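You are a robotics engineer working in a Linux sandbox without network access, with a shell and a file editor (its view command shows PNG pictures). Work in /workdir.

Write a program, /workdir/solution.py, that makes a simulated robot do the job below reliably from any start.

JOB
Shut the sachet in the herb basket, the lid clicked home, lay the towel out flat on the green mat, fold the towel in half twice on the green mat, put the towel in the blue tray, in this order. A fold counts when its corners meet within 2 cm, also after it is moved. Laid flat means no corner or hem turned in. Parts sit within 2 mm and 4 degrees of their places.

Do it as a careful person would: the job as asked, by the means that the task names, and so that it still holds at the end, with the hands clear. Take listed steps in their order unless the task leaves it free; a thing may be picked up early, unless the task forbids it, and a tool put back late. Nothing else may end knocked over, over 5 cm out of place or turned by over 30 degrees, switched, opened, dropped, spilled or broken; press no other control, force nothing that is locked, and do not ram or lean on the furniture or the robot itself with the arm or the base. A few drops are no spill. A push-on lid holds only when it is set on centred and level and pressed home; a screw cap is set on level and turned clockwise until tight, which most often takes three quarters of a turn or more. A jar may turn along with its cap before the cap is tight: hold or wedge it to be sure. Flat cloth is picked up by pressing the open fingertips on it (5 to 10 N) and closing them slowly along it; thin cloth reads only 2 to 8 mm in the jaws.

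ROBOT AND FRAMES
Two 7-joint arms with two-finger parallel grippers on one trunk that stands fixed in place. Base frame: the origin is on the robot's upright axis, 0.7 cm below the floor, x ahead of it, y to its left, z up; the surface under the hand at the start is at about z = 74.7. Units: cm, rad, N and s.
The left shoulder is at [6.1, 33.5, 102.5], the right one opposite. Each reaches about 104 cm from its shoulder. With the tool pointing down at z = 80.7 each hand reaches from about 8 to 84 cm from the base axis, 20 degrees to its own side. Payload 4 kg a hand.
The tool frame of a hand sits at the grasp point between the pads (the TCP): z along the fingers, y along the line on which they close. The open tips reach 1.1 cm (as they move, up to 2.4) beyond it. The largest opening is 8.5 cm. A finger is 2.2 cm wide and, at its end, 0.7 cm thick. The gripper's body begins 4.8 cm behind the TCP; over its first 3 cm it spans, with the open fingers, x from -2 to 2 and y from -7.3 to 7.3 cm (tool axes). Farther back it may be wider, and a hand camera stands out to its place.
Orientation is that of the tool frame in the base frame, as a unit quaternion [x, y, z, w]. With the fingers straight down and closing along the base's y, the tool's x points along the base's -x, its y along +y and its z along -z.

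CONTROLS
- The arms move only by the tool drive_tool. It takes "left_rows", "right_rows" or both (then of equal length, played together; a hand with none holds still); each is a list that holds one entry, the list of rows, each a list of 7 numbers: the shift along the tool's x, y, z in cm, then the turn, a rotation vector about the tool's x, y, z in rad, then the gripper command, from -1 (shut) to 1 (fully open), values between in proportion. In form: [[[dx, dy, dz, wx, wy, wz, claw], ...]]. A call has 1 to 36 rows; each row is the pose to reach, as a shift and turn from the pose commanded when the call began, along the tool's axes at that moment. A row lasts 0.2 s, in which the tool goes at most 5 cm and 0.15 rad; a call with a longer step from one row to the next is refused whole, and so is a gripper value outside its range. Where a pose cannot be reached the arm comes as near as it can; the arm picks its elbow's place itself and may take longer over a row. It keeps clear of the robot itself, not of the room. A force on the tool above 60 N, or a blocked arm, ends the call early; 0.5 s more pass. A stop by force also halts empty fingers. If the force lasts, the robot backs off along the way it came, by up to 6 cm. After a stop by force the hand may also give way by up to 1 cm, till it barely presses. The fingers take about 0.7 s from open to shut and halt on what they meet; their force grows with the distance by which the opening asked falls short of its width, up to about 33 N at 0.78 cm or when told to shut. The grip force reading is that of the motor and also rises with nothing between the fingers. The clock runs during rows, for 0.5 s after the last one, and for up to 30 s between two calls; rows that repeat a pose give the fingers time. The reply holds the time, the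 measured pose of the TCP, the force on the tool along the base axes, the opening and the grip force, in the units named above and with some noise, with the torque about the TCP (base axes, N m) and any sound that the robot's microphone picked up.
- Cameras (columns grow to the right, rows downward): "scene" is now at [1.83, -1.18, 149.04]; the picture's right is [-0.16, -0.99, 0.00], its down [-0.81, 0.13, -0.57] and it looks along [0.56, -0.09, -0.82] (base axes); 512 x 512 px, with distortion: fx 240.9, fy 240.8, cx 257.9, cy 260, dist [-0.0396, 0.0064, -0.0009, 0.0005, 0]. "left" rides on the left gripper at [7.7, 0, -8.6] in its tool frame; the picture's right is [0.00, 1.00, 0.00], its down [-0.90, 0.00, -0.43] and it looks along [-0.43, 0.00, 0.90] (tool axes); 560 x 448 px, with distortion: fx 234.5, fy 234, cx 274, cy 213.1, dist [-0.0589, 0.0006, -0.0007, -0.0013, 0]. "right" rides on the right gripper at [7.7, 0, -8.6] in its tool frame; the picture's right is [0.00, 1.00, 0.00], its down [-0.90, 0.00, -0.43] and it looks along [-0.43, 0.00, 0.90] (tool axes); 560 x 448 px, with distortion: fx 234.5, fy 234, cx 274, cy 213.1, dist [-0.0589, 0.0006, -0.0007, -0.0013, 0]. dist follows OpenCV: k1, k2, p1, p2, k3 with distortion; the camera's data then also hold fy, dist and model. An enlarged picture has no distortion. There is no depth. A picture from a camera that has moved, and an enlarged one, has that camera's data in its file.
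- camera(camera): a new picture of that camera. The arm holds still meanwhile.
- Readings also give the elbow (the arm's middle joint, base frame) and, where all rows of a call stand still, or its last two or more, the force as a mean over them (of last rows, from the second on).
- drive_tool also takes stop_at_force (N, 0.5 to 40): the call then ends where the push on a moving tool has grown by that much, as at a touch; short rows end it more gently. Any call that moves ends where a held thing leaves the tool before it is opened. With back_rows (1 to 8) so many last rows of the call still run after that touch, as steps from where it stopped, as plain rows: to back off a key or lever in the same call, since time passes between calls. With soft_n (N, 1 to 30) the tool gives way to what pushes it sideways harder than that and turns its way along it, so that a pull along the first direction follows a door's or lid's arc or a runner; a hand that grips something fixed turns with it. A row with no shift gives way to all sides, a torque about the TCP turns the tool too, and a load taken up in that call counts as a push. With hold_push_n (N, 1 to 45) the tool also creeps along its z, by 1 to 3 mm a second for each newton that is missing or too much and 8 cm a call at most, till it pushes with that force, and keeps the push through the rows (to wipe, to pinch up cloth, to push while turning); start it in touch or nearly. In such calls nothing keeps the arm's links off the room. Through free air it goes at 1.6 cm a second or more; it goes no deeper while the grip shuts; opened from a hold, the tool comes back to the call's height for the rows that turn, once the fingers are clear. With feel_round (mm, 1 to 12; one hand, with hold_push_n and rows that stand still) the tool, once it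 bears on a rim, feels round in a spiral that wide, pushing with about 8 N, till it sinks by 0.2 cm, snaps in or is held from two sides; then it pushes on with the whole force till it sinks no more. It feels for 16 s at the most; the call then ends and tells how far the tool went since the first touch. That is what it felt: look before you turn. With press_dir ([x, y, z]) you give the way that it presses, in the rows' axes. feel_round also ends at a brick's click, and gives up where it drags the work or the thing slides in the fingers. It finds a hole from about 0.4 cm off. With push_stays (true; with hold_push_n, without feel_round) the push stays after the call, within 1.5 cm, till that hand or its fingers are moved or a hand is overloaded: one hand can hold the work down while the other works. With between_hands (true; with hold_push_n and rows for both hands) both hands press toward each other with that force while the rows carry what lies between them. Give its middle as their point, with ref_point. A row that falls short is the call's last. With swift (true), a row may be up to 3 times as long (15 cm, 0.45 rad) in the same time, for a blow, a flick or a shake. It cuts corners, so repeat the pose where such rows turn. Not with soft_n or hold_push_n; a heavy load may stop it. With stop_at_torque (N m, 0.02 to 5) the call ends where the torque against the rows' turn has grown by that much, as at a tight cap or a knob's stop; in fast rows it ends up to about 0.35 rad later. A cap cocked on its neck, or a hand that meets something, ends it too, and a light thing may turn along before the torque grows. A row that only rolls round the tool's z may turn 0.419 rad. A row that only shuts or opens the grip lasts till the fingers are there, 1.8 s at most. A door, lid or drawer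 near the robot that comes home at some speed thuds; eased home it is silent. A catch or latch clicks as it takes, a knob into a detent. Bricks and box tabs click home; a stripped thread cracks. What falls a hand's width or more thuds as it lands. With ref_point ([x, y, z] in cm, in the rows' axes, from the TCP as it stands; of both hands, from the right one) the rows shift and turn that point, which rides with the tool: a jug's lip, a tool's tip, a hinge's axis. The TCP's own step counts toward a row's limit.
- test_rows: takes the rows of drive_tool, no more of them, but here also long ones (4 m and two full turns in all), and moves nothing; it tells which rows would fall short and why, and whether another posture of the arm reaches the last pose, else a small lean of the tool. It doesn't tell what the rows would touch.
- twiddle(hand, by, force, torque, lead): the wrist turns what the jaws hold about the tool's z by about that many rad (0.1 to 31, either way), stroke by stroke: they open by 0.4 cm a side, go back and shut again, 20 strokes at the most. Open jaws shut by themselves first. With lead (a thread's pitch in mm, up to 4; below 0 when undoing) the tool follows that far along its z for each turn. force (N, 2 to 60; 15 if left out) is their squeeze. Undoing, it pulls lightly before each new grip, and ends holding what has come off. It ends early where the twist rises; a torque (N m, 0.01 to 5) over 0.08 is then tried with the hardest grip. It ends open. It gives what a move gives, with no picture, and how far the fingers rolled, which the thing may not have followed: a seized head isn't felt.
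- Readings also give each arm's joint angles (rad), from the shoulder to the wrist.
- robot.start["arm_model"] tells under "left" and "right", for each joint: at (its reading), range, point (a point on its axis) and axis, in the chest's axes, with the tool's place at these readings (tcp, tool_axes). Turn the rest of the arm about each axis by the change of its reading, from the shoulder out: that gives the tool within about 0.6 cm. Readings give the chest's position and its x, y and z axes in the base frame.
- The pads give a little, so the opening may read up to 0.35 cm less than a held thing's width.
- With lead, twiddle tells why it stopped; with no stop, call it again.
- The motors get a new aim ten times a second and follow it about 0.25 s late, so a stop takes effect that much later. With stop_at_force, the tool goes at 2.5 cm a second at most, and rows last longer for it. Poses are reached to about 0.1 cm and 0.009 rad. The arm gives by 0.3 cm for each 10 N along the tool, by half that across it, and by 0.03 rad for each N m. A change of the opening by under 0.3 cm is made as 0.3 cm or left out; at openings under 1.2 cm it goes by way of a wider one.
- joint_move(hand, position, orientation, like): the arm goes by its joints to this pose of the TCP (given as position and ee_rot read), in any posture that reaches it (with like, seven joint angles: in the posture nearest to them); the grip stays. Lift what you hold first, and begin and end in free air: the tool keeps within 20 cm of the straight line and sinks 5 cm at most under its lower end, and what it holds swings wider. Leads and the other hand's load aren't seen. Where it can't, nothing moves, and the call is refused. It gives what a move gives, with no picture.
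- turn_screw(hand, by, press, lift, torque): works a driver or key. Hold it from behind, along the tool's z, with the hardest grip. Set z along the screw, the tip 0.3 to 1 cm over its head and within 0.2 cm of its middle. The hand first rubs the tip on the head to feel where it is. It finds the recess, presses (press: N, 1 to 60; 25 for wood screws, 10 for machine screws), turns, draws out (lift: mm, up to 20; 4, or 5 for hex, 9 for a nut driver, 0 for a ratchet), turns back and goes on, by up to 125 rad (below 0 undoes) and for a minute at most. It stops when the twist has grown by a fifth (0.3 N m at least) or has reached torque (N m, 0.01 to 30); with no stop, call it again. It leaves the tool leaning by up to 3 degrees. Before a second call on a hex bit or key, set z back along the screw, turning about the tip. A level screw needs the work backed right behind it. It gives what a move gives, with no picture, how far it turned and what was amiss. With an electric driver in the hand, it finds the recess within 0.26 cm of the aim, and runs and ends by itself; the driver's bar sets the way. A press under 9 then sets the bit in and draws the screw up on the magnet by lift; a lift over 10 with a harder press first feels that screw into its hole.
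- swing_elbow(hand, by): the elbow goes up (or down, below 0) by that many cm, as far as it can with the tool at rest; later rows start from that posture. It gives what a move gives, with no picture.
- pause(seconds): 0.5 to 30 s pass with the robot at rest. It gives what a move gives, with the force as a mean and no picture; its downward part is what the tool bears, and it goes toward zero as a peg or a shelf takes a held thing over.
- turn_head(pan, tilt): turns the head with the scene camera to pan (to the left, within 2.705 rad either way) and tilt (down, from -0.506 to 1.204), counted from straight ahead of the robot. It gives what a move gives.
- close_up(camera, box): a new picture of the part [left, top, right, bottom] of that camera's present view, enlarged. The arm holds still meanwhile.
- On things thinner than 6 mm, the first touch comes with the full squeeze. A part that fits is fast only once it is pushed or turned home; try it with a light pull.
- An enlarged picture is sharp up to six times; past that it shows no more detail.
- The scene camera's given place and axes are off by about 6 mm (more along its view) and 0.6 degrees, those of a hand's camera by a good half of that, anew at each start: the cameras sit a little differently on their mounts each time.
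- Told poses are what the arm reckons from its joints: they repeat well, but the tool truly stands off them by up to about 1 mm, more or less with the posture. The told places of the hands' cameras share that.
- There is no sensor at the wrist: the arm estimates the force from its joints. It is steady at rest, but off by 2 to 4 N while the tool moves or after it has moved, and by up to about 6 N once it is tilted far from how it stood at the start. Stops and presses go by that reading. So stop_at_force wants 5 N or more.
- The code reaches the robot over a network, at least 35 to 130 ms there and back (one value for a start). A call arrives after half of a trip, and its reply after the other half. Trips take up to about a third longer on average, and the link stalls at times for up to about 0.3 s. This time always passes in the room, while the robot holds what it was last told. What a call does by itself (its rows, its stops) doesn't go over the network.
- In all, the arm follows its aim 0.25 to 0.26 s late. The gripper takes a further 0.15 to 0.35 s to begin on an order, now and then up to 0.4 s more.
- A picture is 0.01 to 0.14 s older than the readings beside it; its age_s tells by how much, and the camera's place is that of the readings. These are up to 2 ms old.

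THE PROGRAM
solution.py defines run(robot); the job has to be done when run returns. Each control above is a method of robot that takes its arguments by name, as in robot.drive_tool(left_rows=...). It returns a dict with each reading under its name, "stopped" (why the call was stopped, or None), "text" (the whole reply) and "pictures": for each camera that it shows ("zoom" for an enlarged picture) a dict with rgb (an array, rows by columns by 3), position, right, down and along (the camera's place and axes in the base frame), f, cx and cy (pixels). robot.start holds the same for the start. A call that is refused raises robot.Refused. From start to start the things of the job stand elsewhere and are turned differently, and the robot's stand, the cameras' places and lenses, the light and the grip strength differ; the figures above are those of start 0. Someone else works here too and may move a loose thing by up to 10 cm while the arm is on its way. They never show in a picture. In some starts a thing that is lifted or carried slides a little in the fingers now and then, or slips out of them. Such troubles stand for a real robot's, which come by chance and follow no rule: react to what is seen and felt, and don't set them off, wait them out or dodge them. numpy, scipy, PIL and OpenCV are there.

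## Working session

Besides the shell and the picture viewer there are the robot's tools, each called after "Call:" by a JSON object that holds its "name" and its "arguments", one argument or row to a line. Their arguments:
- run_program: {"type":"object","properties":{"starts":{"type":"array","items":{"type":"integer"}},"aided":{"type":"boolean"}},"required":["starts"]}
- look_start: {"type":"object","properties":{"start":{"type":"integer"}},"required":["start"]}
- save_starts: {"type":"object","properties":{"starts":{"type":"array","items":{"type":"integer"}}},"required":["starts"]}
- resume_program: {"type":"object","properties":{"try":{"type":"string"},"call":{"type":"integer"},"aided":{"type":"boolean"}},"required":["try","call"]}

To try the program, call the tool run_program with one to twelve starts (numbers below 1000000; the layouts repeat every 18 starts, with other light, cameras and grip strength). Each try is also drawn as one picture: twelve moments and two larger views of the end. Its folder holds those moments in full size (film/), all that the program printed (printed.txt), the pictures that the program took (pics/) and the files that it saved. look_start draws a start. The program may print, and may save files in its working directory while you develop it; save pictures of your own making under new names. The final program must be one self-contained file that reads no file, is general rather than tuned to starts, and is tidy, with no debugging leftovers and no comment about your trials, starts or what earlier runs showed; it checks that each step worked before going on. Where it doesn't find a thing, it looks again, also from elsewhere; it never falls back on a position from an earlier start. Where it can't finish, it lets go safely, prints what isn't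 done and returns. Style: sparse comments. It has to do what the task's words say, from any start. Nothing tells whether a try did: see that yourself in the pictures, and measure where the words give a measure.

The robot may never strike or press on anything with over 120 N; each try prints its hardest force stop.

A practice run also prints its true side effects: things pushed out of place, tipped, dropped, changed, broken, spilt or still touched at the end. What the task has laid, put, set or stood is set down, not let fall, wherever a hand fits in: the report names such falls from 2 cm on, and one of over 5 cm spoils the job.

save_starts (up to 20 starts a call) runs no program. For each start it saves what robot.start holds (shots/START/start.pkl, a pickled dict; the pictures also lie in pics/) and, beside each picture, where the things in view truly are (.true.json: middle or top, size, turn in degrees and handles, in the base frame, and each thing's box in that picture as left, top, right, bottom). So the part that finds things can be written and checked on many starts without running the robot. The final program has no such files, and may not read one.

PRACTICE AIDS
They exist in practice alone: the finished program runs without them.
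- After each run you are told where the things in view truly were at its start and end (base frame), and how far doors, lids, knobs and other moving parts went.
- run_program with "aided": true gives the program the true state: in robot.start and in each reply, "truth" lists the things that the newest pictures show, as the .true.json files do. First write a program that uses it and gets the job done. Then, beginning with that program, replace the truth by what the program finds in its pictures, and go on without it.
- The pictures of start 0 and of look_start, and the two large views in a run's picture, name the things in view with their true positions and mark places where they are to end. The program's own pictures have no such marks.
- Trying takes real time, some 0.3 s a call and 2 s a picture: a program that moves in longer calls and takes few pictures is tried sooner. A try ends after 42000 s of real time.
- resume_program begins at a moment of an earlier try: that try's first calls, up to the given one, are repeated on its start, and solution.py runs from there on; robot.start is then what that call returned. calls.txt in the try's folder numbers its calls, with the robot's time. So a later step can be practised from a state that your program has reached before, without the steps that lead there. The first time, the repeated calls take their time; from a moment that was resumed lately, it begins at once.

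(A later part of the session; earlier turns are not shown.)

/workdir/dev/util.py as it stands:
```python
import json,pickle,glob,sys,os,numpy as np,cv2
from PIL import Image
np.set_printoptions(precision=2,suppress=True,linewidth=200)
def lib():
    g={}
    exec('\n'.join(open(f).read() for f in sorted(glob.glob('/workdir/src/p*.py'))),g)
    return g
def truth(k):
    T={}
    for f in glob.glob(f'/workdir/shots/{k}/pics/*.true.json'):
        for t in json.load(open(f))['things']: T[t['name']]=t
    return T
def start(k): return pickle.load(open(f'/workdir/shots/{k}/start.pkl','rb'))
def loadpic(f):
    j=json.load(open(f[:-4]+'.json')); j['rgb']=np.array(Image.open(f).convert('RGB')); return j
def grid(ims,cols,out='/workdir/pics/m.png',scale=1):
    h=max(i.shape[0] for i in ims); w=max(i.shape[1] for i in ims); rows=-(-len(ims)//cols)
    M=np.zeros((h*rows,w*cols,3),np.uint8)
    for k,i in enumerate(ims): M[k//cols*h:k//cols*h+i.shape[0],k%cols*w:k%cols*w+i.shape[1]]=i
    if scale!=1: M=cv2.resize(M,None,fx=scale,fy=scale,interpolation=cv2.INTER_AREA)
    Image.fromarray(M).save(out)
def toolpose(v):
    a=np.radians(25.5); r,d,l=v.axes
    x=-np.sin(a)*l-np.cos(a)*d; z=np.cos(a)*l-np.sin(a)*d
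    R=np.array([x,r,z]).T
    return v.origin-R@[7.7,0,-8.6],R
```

Call:
{"name": "run_program", "arguments": {
  "starts": [129,134,136,137,138,139,140,141,142,143,144,145]
}}

```text
start 129: the program ran to its end; ended at 942 s after 472 calls; force stops 0; side effects: none; picture: runs/076_start129/film.png
truly, at the start (base frame, cm): herb sachet middle [73.7, -30.9, 75.9], turned -76.0 degrees; basket lid middle [71.6, -23.4, 75.7], turned -76.0 degrees; towel middle [51.8, 21.3, 76.1], its own corners [[63.2, 22.2, 74.2], [58.4, 14.3, 74.2], [55.8, 15.3, 75.9], [49.5, 33.4, 74.2]], 27% lying open; green mat top [71.9, -3.2, 73.9], turned -76.0 degrees; return tray top [61.0, -33.8, 74.3], turned -76.0 degrees
truly, at the end (base frame, cm): basket lid middle [75.9, -38.1, 79.3], turned -75.0 degrees; towel middle [57.3, -31.2, 75.5], its own corners [[47.2, -26.0, 77.2], [46.4, -26.5, 75.2], [46.6, -27.6, 75.1], [47.1, -26.6, 74.6]], 25% lying open; green mat top [71.9, -3.2, 73.9], turned -76.0 degrees; return tray top [61.0, -33.8, 74.3], turned -76.0 degrees; blue tray middle [61.0, -33.8, 75.7], turned -76.0 degrees
the towel isn't in the fingers; trying again
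the towel isn't where it was; trying again

start 134: the program ran to its end; ended at 693 s after 349 calls; force stops 0; side effects: none; picture: runs/076_start134/film.png
truly, at the start (base frame, cm): herb sachet middle [67.6, -42.3, 75.3], turned -80.0 degrees; basket lid middle [66.0, -34.7, 75.1], turned -80.0 degrees; towel middle [49.1, 15.5, 75.4], its own corners [[60.3, 15.7, 74.1], [55.6, 8.0, 73.6], [52.5, 8.4, 76.1], [45.9, 29.6, 73.6]], 27% lying open; green mat top [67.6, -14.5, 73.3], turned -80.0 degrees; return tray top [54.8, -44.3, 73.7], turned -80.0 degrees; blue tray middle [54.8, -44.3, 75.1], turned -80.0 degrees; herb basket middle [69.2, -49.5, 75.9], turned -80.0 degrees
truly, at the end (base frame, cm): basket lid middle [70.1, -49.7, 78.7], turned -80.0 degrees; towel middle [52.2, -40.8, 74.9], its own corners [[42.5, -35.7, 76.3], [40.9, -36.3, 75.2], [41.6, -35.7, 74.4], [42.4, -36.1, 74.0]], 26% lying open; green mat top [67.6, -14.5, 73.3], turned -80.0 degrees; return tray top [54.8, -44.4, 73.7], turned -80.0 degrees; blue tray middle [54.8, -44.4, 75.1], turned -80.0 degrees
the towel isn't in the fingers; trying again
the towel isn't in the fingers; trying again
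a move ended early: stopped in row 7 (left hand): the held thing left the tool; the commanded pose is now the measured one; trying again
the towel isn't in the fingers; trying again
the towel isn't in the fingers; trying again

start 136: the program ran to its end; ended at 839 s after 431 calls; force stops 0; side effects: none; picture: runs/076_start136/film.png
truly, at the start (base frame, cm): herb sachet middle [68.1, -17.1, 76.9], turned -79.0 degrees; basket lid middle [66.4, -9.5, 76.7], turned -79.0 degrees; towel middle [49.7, 31.7, 77.2], its own corners [[61.1, 35.8, 75.2], [57.0, 25.4, 75.2], [54.9, 27.5, 77.0], [44.2, 45.5, 75.2]], 26% lying open; green mat top [67.7, 10.6, 75.0], turned -79.0 degrees; return tray top [55.3, -19.4, 75.3], turned -79.0 degrees; blue tray middle [55.3, -19.4, 76.7], turned -79.0 degrees; herb basket middle [69.8, -24.3, 77.5], turned -79.0 degrees
truly, at the end (base frame, cm): basket lid middle [70.6, -24.0, 80.3], turned -79.0 degrees; towel middle [51.5, -16.3, 76.6], its own corners [[41.0, -11.1, 77.7], [40.6, -11.5, 76.5], [40.8, -12.5, 76.1], [41.5, -10.7, 75.8]], 26% lying open; green mat top [67.7, 10.6, 75.0], turned -79.0 degrees; return tray top [55.4, -19.4, 75.3], turned -79.0 degrees
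the towel's corners don't meet; trying again
the towel's corners don't meet; trying again

start 137: the program ran to its end; ended at 878 s after 481 calls; force stops 0; side effects: none; picture: runs/076_start137/film.png
truly, at the start (base frame, cm): herb sachet middle [51.7, -45.1, 76.1], turned -167.0 degrees; basket lid middle [59.3, -43.2, 75.8], turned -167.0 degrees; towel middle [46.3, 14.5, 76.4], its own corners [[56.4, 17.2, 76.2], [52.5, 8.0, 74.4], [53.3, 10.6, 75.2], [37.1, 27.1, 74.4]], 24% lying open; green mat top [61.7, -6.3, 74.1], turned -86.0 degrees; return tray top [49.1, -32.3, 74.5], turned -167.0 degrees; blue tray middle [49.1, -32.3, 75.8], turned -167.0 degrees; herb basket middle [44.5, -46.9, 76.7], turned -167.0 degrees
truly, at the end (base frame, cm): basket lid middle [44.6, -46.9, 79.4], turned -167.0 degrees; towel middle [49.9, -28.4, 75.6], its own corners [[46.3, -39.8, 75.7], [46.6, -38.9, 76.9], [45.8, -38.6, 74.8], [46.3, -39.6, 74.8]], 26% lying open; green mat top [61.7, -6.3, 74.1], turned -86.0 degrees; return tray top [49.1, -32.3, 74.5], turned -167.0 degrees; herb basket middle [44.6, -46.9, 76.7], turned -167.0 degrees; blue tray middle [49.1, -32.3, 75.8], turned -167.0 degrees
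the towel isn't in the fingers; trying again
the towel isn't in the fingers; trying again
the towel's corners don't meet; trying again

start 138: the program ran to its end; ended at 384 s after 226 calls; force stops 0; side effects: none; picture: runs/076_start138/film.png
truly, at the start (base frame, cm): herb sachet middle [56.0, -35.4, 76.5], turned -88.0 degrees; basket lid middle [55.5, -27.6, 76.2], turned -88.0 degrees; towel middle [43.5, 17.4, 76.6], its own corners [[55.0, 16.8, 74.8], [48.9, 9.2, 74.8], [47.0, 11.0, 76.9], [42.7, 30.1, 74.8]], 27% lying open; green mat top [60.1, -7.9, 74.5], turned -88.0 degrees; return tray top [43.0, -35.5, 74.9], turned -88.0 degrees; blue tray middle [43.0, -35.5, 76.2], turned -88.0 degrees; herb basket middle [56.5, -42.7, 77.1], turned -88.0 degrees
truly, at the end (base frame, cm): basket lid middle [56.6, -42.8, 79.8], turned -88.0 degrees; towel middle [38.9, -32.7, 76.1], its own corners [[47.8, -40.7, 77.0], [48.2, -40.1, 75.7], [47.1, -39.2, 75.7], [47.3, -39.8, 75.1]], 26% lying open; green mat top [60.1, -7.9, 74.5], turned -88.0 degrees; return tray top [43.0, -35.5, 74.9], turned -88.0 degrees; blue tray middle [43.0, -35.5, 76.2], turned -88.0 degrees; herb basket middle [56.6, -42.8, 77.1], turned -88.0 degrees
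the sachet isn't in the fingers; trying again

start 139: the program ran to its end; ended at 442 s after 250 calls; force stops 0; side effects: none; picture: runs/076_start139/film.png
truly, at the start (base frame, cm): herb sachet middle [68.4, -33.6, 75.8], turned -80.0 degrees; basket lid middle [66.8, -26.0, 75.6], turned -80.0 degrees; towel middle [50.2, 15.4, 75.9], its own corners [[62.0, 16.5, 74.1], [57.1, 8.3, 74.1], [53.9, 9.2, 75.4], [47.0, 27.8, 74.1]], 28% lying open; green mat top [68.5, -5.8, 73.8], turned -80.0 degrees; return tray top [55.6, -35.6, 74.2], turned -80.0 degrees; blue tray middle [55.6, -35.6, 75.6], turned -80.0 degrees; herb basket middle [69.9, -40.8, 76.4], turned -80.0 degrees
truly, at the end (base frame, cm): basket lid middle [70.2, -40.9, 79.2], turned -79.0 degrees; towel middle [52.6, -32.6, 75.4], its own corners [[41.6, -28.0, 75.0], [42.8, -28.0, 74.5], [42.3, -27.6, 76.5], [41.9, -27.1, 75.4]], 25% lying open; green mat top [68.5, -5.8, 73.8], turned -80.0 degrees; return tray top [55.6, -35.6, 74.2], turned -80.0 degrees; blue tray middle [55.6, -35.6, 75.6], turned -80.0 degrees
the towel isn't in the fingers; trying again

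start 140: the program ran to its end; ended at 314 s after 189 calls; force stops 0; side effects: none; picture: runs/076_start140/film.png
truly, at the start (base frame, cm): herb sachet middle [60.2, -30.2, 76.7], turned -85.0 degrees; basket lid middle [59.3, -22.4, 76.5], turned -85.0 degrees; towel middle [38.9, 26.6, 77.0], its own corners [[48.9, 31.5, 78.2], [45.5, 20.4, 75.0], [45.3, 23.4, 76.5], [30.2, 37.5, 75.2]], 26% lying open; green mat top [62.9, -2.6, 74.7], turned -85.0 degrees; return tray top [47.2, -31.0, 75.1], turned -85.0 degrees; blue tray middle [47.2, -31.0, 76.5], turned -85.0 degrees; herb basket middle [61.0, -37.6, 77.3], turned -85.0 degrees
truly, at the end (base frame, cm): basket lid middle [61.2, -37.6, 80.1], turned -85.0 degrees; towel middle [44.6, -26.7, 76.3], its own corners [[34.8, -20.7, 76.0], [34.7, -20.6, 75.4], [35.4, -21.3, 77.5], [33.8, -21.1, 76.1]], 25% lying open; green mat top [62.9, -2.6, 74.7], turned -85.0 degrees; return tray top [47.2, -31.0, 75.1], turned -85.0 degrees; blue tray middle [47.2, -31.0, 76.5], turned -85.0 degrees; herb basket middle [61.2, -37.6, 77.3], turned -85.0 degrees

start 141: the program ran to its end; ended at 364 s after 202 calls; force stops 0; side effects: none; picture: runs/076_start141/film.png
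truly, at the start (base frame, cm): herb sachet middle [35.4, -50.6, 75.9], turned 122.0 degrees; basket lid middle [39.7, -57.1, 75.6], turned 122.0 degrees; towel middle [50.2, 9.6, 76.0], its own corners [[61.2, 8.2, 74.2], [55.7, 1.6, 74.2], [52.6, 2.2, 75.4], [49.3, 23.2, 74.2]], 27% lying open; green mat top [62.4, -17.6, 73.9], turned -92.0 degrees; return tray top [46.6, -44.0, 74.3], turned 122.0 degrees; blue tray middle [46.6, -44.0, 75.6], turned 122.0 degrees; herb basket middle [31.3, -44.4, 76.5], turned 122.0 degrees
truly, at the end (base frame, cm): basket lid middle [31.4, -44.5, 79.2], turned 123.0 degrees; towel middle [50.0, -44.5, 75.5], its own corners [[38.6, -43.6, 76.6], [38.0, -43.3, 75.4], [38.4, -43.7, 74.9], [39.3, -42.9, 74.6]], 26% lying open; green mat top [62.4, -17.6, 73.9], turned -92.0 degrees; return tray top [46.6, -44.0, 74.3], turned 122.0 degrees; herb basket middle [31.4, -44.5, 76.5], turned 119.0 degrees; blue tray middle [46.6, -44.0, 75.6], turned 122.0 degrees

start 142: the program ran to its end; ended at 446 s after 234 calls; force stops 0; side effects: none; picture: runs/076_start142/film.png
truly, at the start (base frame, cm): herb sachet middle [72.4, -42.7, 77.0], turned -99.0 degrees; basket lid middle [73.4, -34.9, 76.7], turned -99.0 degrees; towel middle [41.6, 22.2, 77.2], its own corners [[52.9, 23.0, 75.8], [48.4, 14.9, 75.3], [45.6, 15.9, 76.9], [39.1, 34.5, 75.6]], 26% lying open; green mat top [68.4, -7.0, 75.0], turned -81.0 degrees; return tray top [59.6, -40.4, 75.4], turned -99.0 degrees
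truly, at the end (base frame, cm): basket lid middle [72.4, -50.1, 80.3], turned -99.0 degrees; towel middle [56.7, -37.4, 76.6], its own corners [[65.2, -45.5, 75.8], [64.0, -45.2, 75.7], [64.0, -46.1, 77.7], [65.0, -45.8, 76.4]], 26% lying open; green mat top [68.4, -7.0, 75.0], turned -81.0 degrees; return tray top [59.7, -40.4, 75.4], turned -99.0 degrees; blue tray middle [59.7, -40.4, 76.7], turned -99.0 degrees

start 143: the program ran to its end; ended at 853 s after 428 calls; force stops 0; side effects: none; picture: runs/076_start143/film.png
truly, at the start (base frame, cm): herb sachet middle [58.0, -36.5, 76.1], turned -94.0 degrees; basket lid middle [58.3, -28.7, 75.9], turned -94.0 degrees; towel middle [49.4, 24.0, 76.3], its own corners [[59.6, 21.3, 74.4], [54.1, 15.3, 74.4], [52.5, 17.2, 77.6], [48.8, 38.1, 74.4]], 27% lying open; green mat top [65.0, -9.7, 74.1], turned -94.0 degrees; return tray top [45.0, -35.3, 74.5], turned -94.0 degrees; blue tray middle [45.0, -35.3, 75.9], turned -94.0 degrees; herb basket middle [57.6, -43.9, 76.7], turned -94.0 degrees
truly, at the end (base frame, cm): basket lid middle [57.8, -44.0, 79.5], turned -95.0 degrees; towel middle [41.4, -32.6, 75.7], its own corners [[50.3, -40.2, 75.0], [49.1, -40.5, 74.8], [49.4, -40.7, 76.9], [50.3, -40.4, 75.6]], 25% lying open; green mat top [65.0, -9.7, 74.1], turned -94.0 degrees; return tray top [45.0, -35.3, 74.5], turned -94.0 degrees; blue tray middle [45.0, -35.3, 75.9], turned -94.0 degrees; herb basket middle [57.8, -44.0, 76.7], turned -94.0 degrees
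the towel isn't in the fingers; trying again
the towel isn't in the fingers; trying again
drive_tool was refused: row 1 steps farther than a row can; nothing moved; trying again

start 144: the program ran to its end; ended at 333 s after 199 calls; force stops 0; side effects: none; picture: runs/076_start144/film.png
truly, at the start (base frame, cm): herb sachet middle [60.9, -36.9, 75.1], turned -93.0 degrees; basket lid middle [61.1, -29.1, 74.8], turned -93.0 degrees; towel middle [52.4, 12.3, 75.4], its own corners [[62.6, 17.8, 76.0], [58.8, 6.2, 73.4], [58.5, 8.3, 73.9], [40.7, 23.3, 73.4]], 26% lying open; green mat top [67.2, -9.8, 73.1], turned -93.0 degrees; return tray top [48.0, -36.0, 73.5], turned -93.0 degrees; blue tray middle [48.0, -36.0, 74.8], turned -93.0 degrees; herb basket middle [60.8, -44.3, 75.7], turned -93.0 degrees
truly, at the end (base frame, cm): basket lid middle [61.1, -44.4, 78.4], turned -94.0 degrees; towel middle [44.6, -33.2, 74.7], its own corners [[53.3, -40.4, 73.8], [52.0, -41.2, 73.7], [52.4, -41.8, 75.7], [53.4, -41.1, 74.3]], 26% lying open; green mat top [67.2, -9.8, 73.1], turned -93.0 degrees; return tray top [48.0, -36.0, 73.5], turned -93.0 degrees; blue tray middle [48.0, -36.0, 74.8], turned -93.0 degrees; herb basket middle [61.1, -44.4, 75.7], turned -93.0 degrees
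the lid isn't in the fingers; trying again

start 145: the program ran to its end; ended at 686 s after 337 calls; force stops 0; side effects: none; picture: runs/076_start145/film.png
truly, at the start (base frame, cm): herb sachet middle [33.9, -28.2, 75.9], turned 101.0 degrees; basket lid middle [35.7, -35.8, 75.7], turned 101.0 degrees; towel middle [43.0, 25.1, 76.0], its own corners [[53.8, 22.5, 74.3], [47.9, 16.4, 74.2], [45.1, 18.1, 75.8], [43.7, 36.5, 74.2]], 27% lying open; green mat top [61.9, -2.5, 73.9], turned -92.0 degrees; return tray top [46.7, -25.9, 74.3], turned 101.0 degrees; blue tray middle [46.7, -25.9, 75.7], turned 101.0 degrees; herb basket middle [32.3, -21.0, 76.5], turned 101.0 degrees
truly, at the end (base frame, cm): basket lid middle [32.3, -20.9, 79.3], turned 101.0 degrees; towel middle [49.9, -27.9, 75.5], its own corners [[39.8, -22.3, 76.5], [39.3, -22.5, 75.2], [39.5, -23.4, 75.1], [40.4, -22.2, 74.6]], 26% lying open; green mat top [61.9, -2.5, 73.9], turned -92.0 degrees; return tray top [46.7, -25.9, 74.3], turned 101.0 degrees; herb basket middle [32.3, -20.9, 76.5], turned 101.0 degrees; blue tray middle [46.7, -25.9, 75.7], turned 101.0 degrees; pump head middle [54.6, -80.0, 80.7], turned -92.0 degrees
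a move ended early: out of reach; trying again
a move ended early: out of reach; trying again
a move ended early: stopped in row 31 (right hand): the held thing left the tool; the commanded pose is now the measured one; trying again
```

```bash
cd /workdir; cat dev/sp.py; python3 dev/sp.py <<'E'
129 [[47.2, -26.0, 77.2], [46.4, -26.5, 75.2], [46.6, -27.6, 75.1], [47.1, -26.6, 74.6]]
134 [[42.5, -35.7, 76.3], [40.9, -36.3, 75.2], [41.6, -35.7, 74.4], [42.4, -36.1, 74.0]]
136 [[41.0, -11.1, 77.7], [40.6, -11.5, 76.5], [40.8, -12.5, 76.1], [41.5, -10.7, 75.8]]
137 [[46.3, -39.8, 75.7], [46.6, -38.9, 76.9], [45.8, -38.6, 74.8], [46.3, -39.6, 74.8]]
138 [[47.8, -40.7, 77.0], [48.2, -40.1, 75.7], [47.1, -39.2, 75.7], [47.3, -39.8, 75.1]]
139 [[41.6, -28.0, 75.0], [42.8, -28.0, 74.5], [42.3, -27.6, 76.5], [41.9, -27.1, 75.4]]
140 [[34.8, -20.7, 76.0], [34.7, -20.6, 75.4], [35.4, -21.3, 77.5], [33.8, -21.1, 76.1]]
141 [[38.6, -43.6, 76.6], [38.0, -43.3, 75.4], [38.4, -43.7, 74.9], [39.3, -42.9, 74.6]]
142 [[65.2, -45.5, 75.8], [64.0, -45.2, 75.7], [64.0, -46.1, 77.7], [65.0, -45.8, 76.4]]
143 [[50.3, -40.2, 75.0], [49.1, -40.5, 74.8], [49.4, -40.7, 76.9], [50.3, -40.4, 75.6]]
144 [[53.3, -40.4, 73.8], [52.0, -41.2, 73.7], [52.4, -41.8, 75.7], [53.4, -41.1, 74.3]]
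145 [[39.8, -22.3, 76.5], [39.3, -22.5, 75.2], [39.5, -23.4, 75.1], [40.4, -22.2, 74.6]]
E
cat dev/stages.py; python3 dev/stages.py 076
```

```text
import sys,ast,numpy as np
for l in sys.stdin:
    n,c=l.split(' ',1); C=np.array(ast.literal_eval(c)); C=C[np.argsort(C[:,2])][:,:2]
    D=np.linalg.norm(C[:,None]-C,axis=2); i,j=np.unravel_index(D.argmax(),D.shape)
    print(n,'max %.2f'%D.max(),'layers',i,j,'| fold pairs %.2f'%max(D[0,1],D[2,3],D[0,3],D[1,2]))
129 max 1.71 layers 1 3 | fold pairs 1.12
134 max 1.71 layers 2 3 | fold pairs 1.71
136 max 1.93 layers 0 1 | fold pairs 1.93
137 max 1.30 layers 1 2 | fold pairs 1.30
138 max 1.66 layers 2 3 | fold pairs 1.66
139 max 1.27 layers 0 2 | fold pairs 1.20
140 max 1.61 layers 2 3 | fold pairs 1.61
141 max 1.36 layers 0 2 | fold pairs 1.20
142 max 1.34 layers 1 3 | fold pairs 1.24
143 max 1.24 layers 0 1 | fold pairs 1.24
144 max 1.66 layers 1 3 | fold pairs 1.53
145 max 1.50 layers 0 1 | fold pairs 1.50
import sys; sys.path.insert(0,'/workdir/dev')
from util import *
ims=[]
for d in sorted(glob.glob(f'/workdir/runs/{sys.argv[1]}_*')):
    fs=sorted(glob.glob(d+'/pics/*.png'),key=lambda p:int(os.path.basename(p).split('_')[0]))
    z=[b for a,b in zip(fs,fs[1:]) if 'scene' in a and 'zoom' in b][-4:]
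    for f in z:
        im=np.array(Image.open(f).convert('RGB').resize((210,210),Image.LANCZOS)); cv2.putText(im,d.split('start')[1],(2,12),0,0.45,(255,255,255),1); ims.append(im)
grid(ims,8)
```

```bash
cd /workdir; cat src/p1_core.py src/p5_main.py
```

```text
"""Shuts the sachet in the herb basket, spreads the towel, folds it twice and lays it in the tray.

Lengths are in cm, angles in rad. A tool pose is the vector [x, y, z, yaw, lean x, lean y, opening]:
yaw is the heading of the camera's side, lean the way the fingers point, as an angle from straight down.
"""
import collections
import contextlib
import itertools

import cv2
import numpy as np
from scipy import ndimage
from scipy.optimize import least_squares
from scipy.spatial import Delaunay
from scipy.spatial.transform import Rotation

PI = np.pi
UP = np.array([0.0, 0.0, 1.0])
SIDE = {"left": 1, "right": -1}
OTHER = {"left": "right", "right": "left"}
UPPER_ARM, FOREARM, HAND = 42.08, 31.43, 30.95
WIDE = 8.5


class Trouble(Exception):
    """A step went wrong and may be tried again."""


def persist(step, recover, times):
    for left in range(times - 1, -1, -1):
        try:
            return step()
        except Trouble as trouble:
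            with contextlib.suppress(Trouble):
                recover()
            if not left:
                raise
            print(f"{trouble}; trying again")


def norm(v):
    return float(np.linalg.norm(v))


def unit(v):
    return np.asarray(v, float) / max(norm(v), 1e-9)


def heading(v):
    return float(np.arctan2(v[1], v[0]))


def towards(angle):
    return np.array([np.cos(angle), np.sin(angle)])


def left_of(v):
    return np.array([-v[1], v[0]])


def wrap(angle, period=2 * PI):
    return (angle + period / 2) % period - period / 2


def at(xy, z):
    return np.array([xy[0], xy[1], z], float)


def pose(p, yaw, lean=(0, 0), opening=WIDE):
    return np.array([*p, yaw, *lean, opening], float)


def moved(q, shift=(0, 0, 0), opening=None):
    return np.array([*(q[:3] + shift), *q[3:6], q[6] if opening is None else opening])


def lean_matrix(lean):
    return Rotation.from_rotvec([lean[1], -lean[0], 0]).as_matrix()


def tool_axes(q):
    c, s = towards(q[3])
    return lean_matrix(q[4:6]) @ np.array([[c, s, 0], [s, -c, 0], [0, 0, -1]])


def tip_length(opening):
    """How far the fingertips reach beyond the TCP."""
    return 1.1 + 0.935 * (np.sqrt(5.715 ** 2 - (opening / 2 - 0.49) ** 2) - 4.3)


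def tips_at(p, yaw, lean=(0, 0), opening=0.0):
    """The pose that has the point between the fingertips at p."""
    q = pose(p, yaw, lean, opening)
    return moved(q, -tool_axes(q)[:, 2] * tip_length(opening))


def shoulder(hand):
    return np.array([6.1, 33.5 * SIDE[hand], 102.5])


def outward(hand, p):
    return unit(p[:2] - shoulder(hand)[:2])


def ease(hand, q):
    """Room left to the arm's nearest limit, roughly in rad; below 0 the pose is out of reach."""
    z = tool_axes(q)[:, 2]
    wrist = q[:3] - HAND * z - shoulder(hand)
    d = norm(wrist)
    if not 24.5 < d < 73:
        return min(d - 24.5, 73 - d) / 10
    bend = np.arccos((d * d + FOREARM ** 2 - UPPER_ARM ** 2) / (2 * d * FOREARM))
    slope = np.arcsin(wrist[2] / d) - bend
    forearm = at(unit(wrist[:2]) * np.cos(slope), np.sin(slope))
    return min(1.65 - np.arccos(np.clip(forearm @ z, -1, 1)), (d - 24.5) / 10, (73 - d) / 10,
               1.25 + SIDE[hand] * heading(wrist), 2.5 - abs(q[3] - heading(wrist)))


def least_lean(hand, points, yaw, lean=(0, 0), level=False):
    """The lean nearest the given one with which the fingertips reach all the points; level keeps both tips level."""
    out = outward(hand, np.mean(points, axis=0))
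    if level:
        out = towards(yaw) * np.copysign(1, out @ towards(yaw))
    options = [lean + out * a for a in sorted(np.arange(-0.4, 1.1, 0.04), key=abs)]
    rooms = []
    for option in options:
        rooms.append(min(ease(hand, tips_at(p, yaw, option)) for p in points))
        if rooms[-1] >= 0.08:
            return option
    return options[int(np.argmax(rooms))]


def reaching(hand, p, yaw, lean=(0, 0), opening=0.0):
    return tips_at(p, yaw, least_lean(hand, [p], yaw, lean), opening)


def over_view(q, place):
    """The pose shifted so that the hand's camera looks down on the place as steeply as its view allows."""
    camera, side = q[:3] + tool_axes(q) @ [7.7, 0, -8.6], towards(q[3])
    return moved(q, at(place[:2] + (1.5 + 20 * max(0, -q[4:6] @ side)) * side - camera[:2], 0))


class View:
    """A picture with its camera."""

    def __init__(self, picture, shift=0.0):
        self.rgb = np.asarray(picture["rgb"], np.uint8)
        self.origin = np.asarray(picture["position"], float) + shift
        self.axes = np.array([picture["right"], picture["down"], picture["along"]], float)
        self.focal = np.array([picture["f"], picture.get("fy") or picture["f"]])
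        self.centre = np.array([picture["cx"], picture["cy"]])
        self.dist = np.zeros(5) if picture.get("dist") is None else np.asarray(picture["dist"], float)

    def distort(self, xy):
        k1, k2, p1, p2, k3 = self.dist
        x, y = xy[..., 0], xy[..., 1]
        r2 = np.minimum(x * x + y * y, 4.0)
        g = 1 + r2 * (k1 + r2 * (k2 + r2 * k3))
        return np.stack([x * g + 2 * p1 * x * y + p2 * (r2 + 2 * x * x),
                         y * g + p1 * (r2 + 2 * y * y) + 2 * p2 * x * y], -1)

    def project(self, points):
        c = (np.asarray(points, float) - self.origin) @ self.axes.T
        return self.distort(c[..., :2] / np.maximum(c[..., 2:], 0.1)) * self.focal + self.centre

    def rays(self, pixels):
        seen = (np.asarray(pixels, float) - self.centre) / self.focal
        xy = seen
        for _ in range(8):
            xy = xy + seen - self.distort(xy)
        return xy @ self.axes[:2] + self.axes[2]

    def on_plane(self, pixels, z):
        rays = self.rays(pixels)
        return self.origin[:2] + rays[..., :2] * (z - self.origin[2]) / np.minimum(rays[..., 2:], -0.02)

    def sample(self, points):
        """Colours at a grid of points; black outside the picture."""
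        return cv2.remap(self.rgb, self.project(points).astype(np.float32), None, cv2.INTER_LINEAR)


class Body:
    """The robot's arms and cameras."""

    def __init__(self, robot):
        self.robot = robot
        self.state = robot.start
        self.asked = {hand: WIDE for hand in SIDE}
        self.mount_error = {camera: np.zeros(3) for camera in ("left", "right", "scene")}

    def call(self, control, **arguments):
        try:
            reply = getattr(self.robot, control)(**arguments)
        except self.robot.Refused as refusal:
            raise Trouble(f"{control} was refused: {refusal}")
        if "left_position" in reply:
            self.state = reply
        return reply

    def position(self, hand):
        return np.array(self.state[hand + "_position"], float)

    def axes(self, hand):
        return Rotation.from_quat(self.state[hand + "_ee_rot"]).as_matrix()

    def opening(self, hand):
        return self.state[hand + "_opening"]

    def joints(self, hand):
        return np.array(self.state[hand + "_joint angles"], float)

    def heard(self, *sounds):
        return any(line.startswith("heard") and sound in line
                   for line in self.state["text"].splitlines() for sound in sounds)

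    def tips(self, hand):
        return self.position(hand) + self.axes(hand)[:, 2] * tip_length(self.opening(hand))

    def pose(self, hand):
        p, axes = self.position(hand), self.axes(hand)
        lean = unit(axes[:2, 2]) * np.arccos(np.clip(-axes[2, 2], -1, 1))
        ahead = heading(outward(hand, p - HAND * axes[:, 2]))
        yaw = ahead + wrap(heading(lean_matrix(lean).T @ axes[:, 0]) - ahead)
        return pose(p, yaw, lean, self.asked[hand])

    def drive(self, paths, **options):
        """Plays one pose a row for each hand; tells whether the robot stopped early."""
        for first in range(0, len(next(iter(paths.values()))), 36):
            rows = {}
            for hand, path in paths.items():
                p, back = self.position(hand), self.axes(hand).T
                part = path[first:first + 36]
                rows[hand + "_rows"] = [[
                    np.r_[back @ (q[:3] - p), Rotation.from_matrix(back @ tool_axes(q)).as_rotvec(),
                          np.clip(2 * q[6] / WIDE - 1, -1, 1)].tolist() for q in part]]
                self.asked[hand] = part[-1][6]
            if self.call("drive_tool", **rows, **options)["stopped"]:
                return True
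            for hand, path in paths.items():
                if not options and norm(self.position(hand) - path[first:first + 36][-1][:3]) > 1.5:
                    return True
        return False

    def move(self, ways, step=4.5, **options):
        """Takes the hands through their waypoints together, at most step cm a row."""
        now = {hand: self.pose(hand) for hand in ways}
        paths = {hand: [] for hand in ways}
        for aims in zip(*ways.values()):
            gaps = {hand: aim - now[hand] for hand, aim in zip(ways, aims)}
            n = 1 + int(max(max(norm(g[:3]) / step, (abs(g[3]) + norm(g[4:6])) / 0.14) for g in gaps.values()))
            for hand, gap in gaps.items():
                paths[hand] += [now[hand] + gap * (k + 1) / n for k in range(n)]
                now[hand] = now[hand] + gap
        stopped = self.drive(paths, **options)
        if options:
            return stopped
        if not self.state["stopped"] and 0.7 < max(norm(self.position(hand) - now[hand][:3]) for hand in now) < 4:
            stopped = self.drive({hand: [(self.pose(hand) + q) / 2, q] for hand, q in now.items()})
        if stopped:
            raise Trouble(f"a move ended early: {self.state['stopped'] or 'out of reach'}")
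        return False

    def go(self, hand, *way, **options):
        return self.move({hand: way}, **options)

    def grip(self, opening, *hands):
        self.drive({hand: [moved(self.pose(hand), opening=opening)] for hand in hands})

    def look(self, camera):
        picture = self.call("camera", camera=camera)["pictures"][camera]
        return self.view(camera, picture)

    def view(self, camera, picture):
        error = self.mount_error[camera]
        return View(picture, error if camera == "scene" else self.axes(camera) @ error)

    def zoom(self, camera, view, points):
        """A close-up of the part of the view that holds the points."""
        pixels, size = view.project(points), np.array(view.rgb.shape[1::-1])
        half = size / 2 * min(1.0, np.max(np.ptp(pixels, axis=0) / size))
        middle = np.clip((pixels.min(axis=0) + pixels.max(axis=0)) / 2, half, size - half)
        box = [int(v) for v in (*(middle - half), *(middle + half))]
        return self.view(camera, self.call("close_up", camera=camera, box=box)["pictures"]["zoom"])


def run(robot):
    bench = Bench(robot)
    to_do = {"shut the sachet in the basket": BasketWork, "fold the towel and put it in the tray": TowelWork}
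    try:
        bench.get_ready()
        for task, work in list(to_do.items()):
            work(bench).run()
            del to_do[task]
    except Trouble as trouble:
        print(f"Not done ({trouble}): " + "; ".join(to_do))
    with contextlib.suppress(Trouble):
        bench.park()
```

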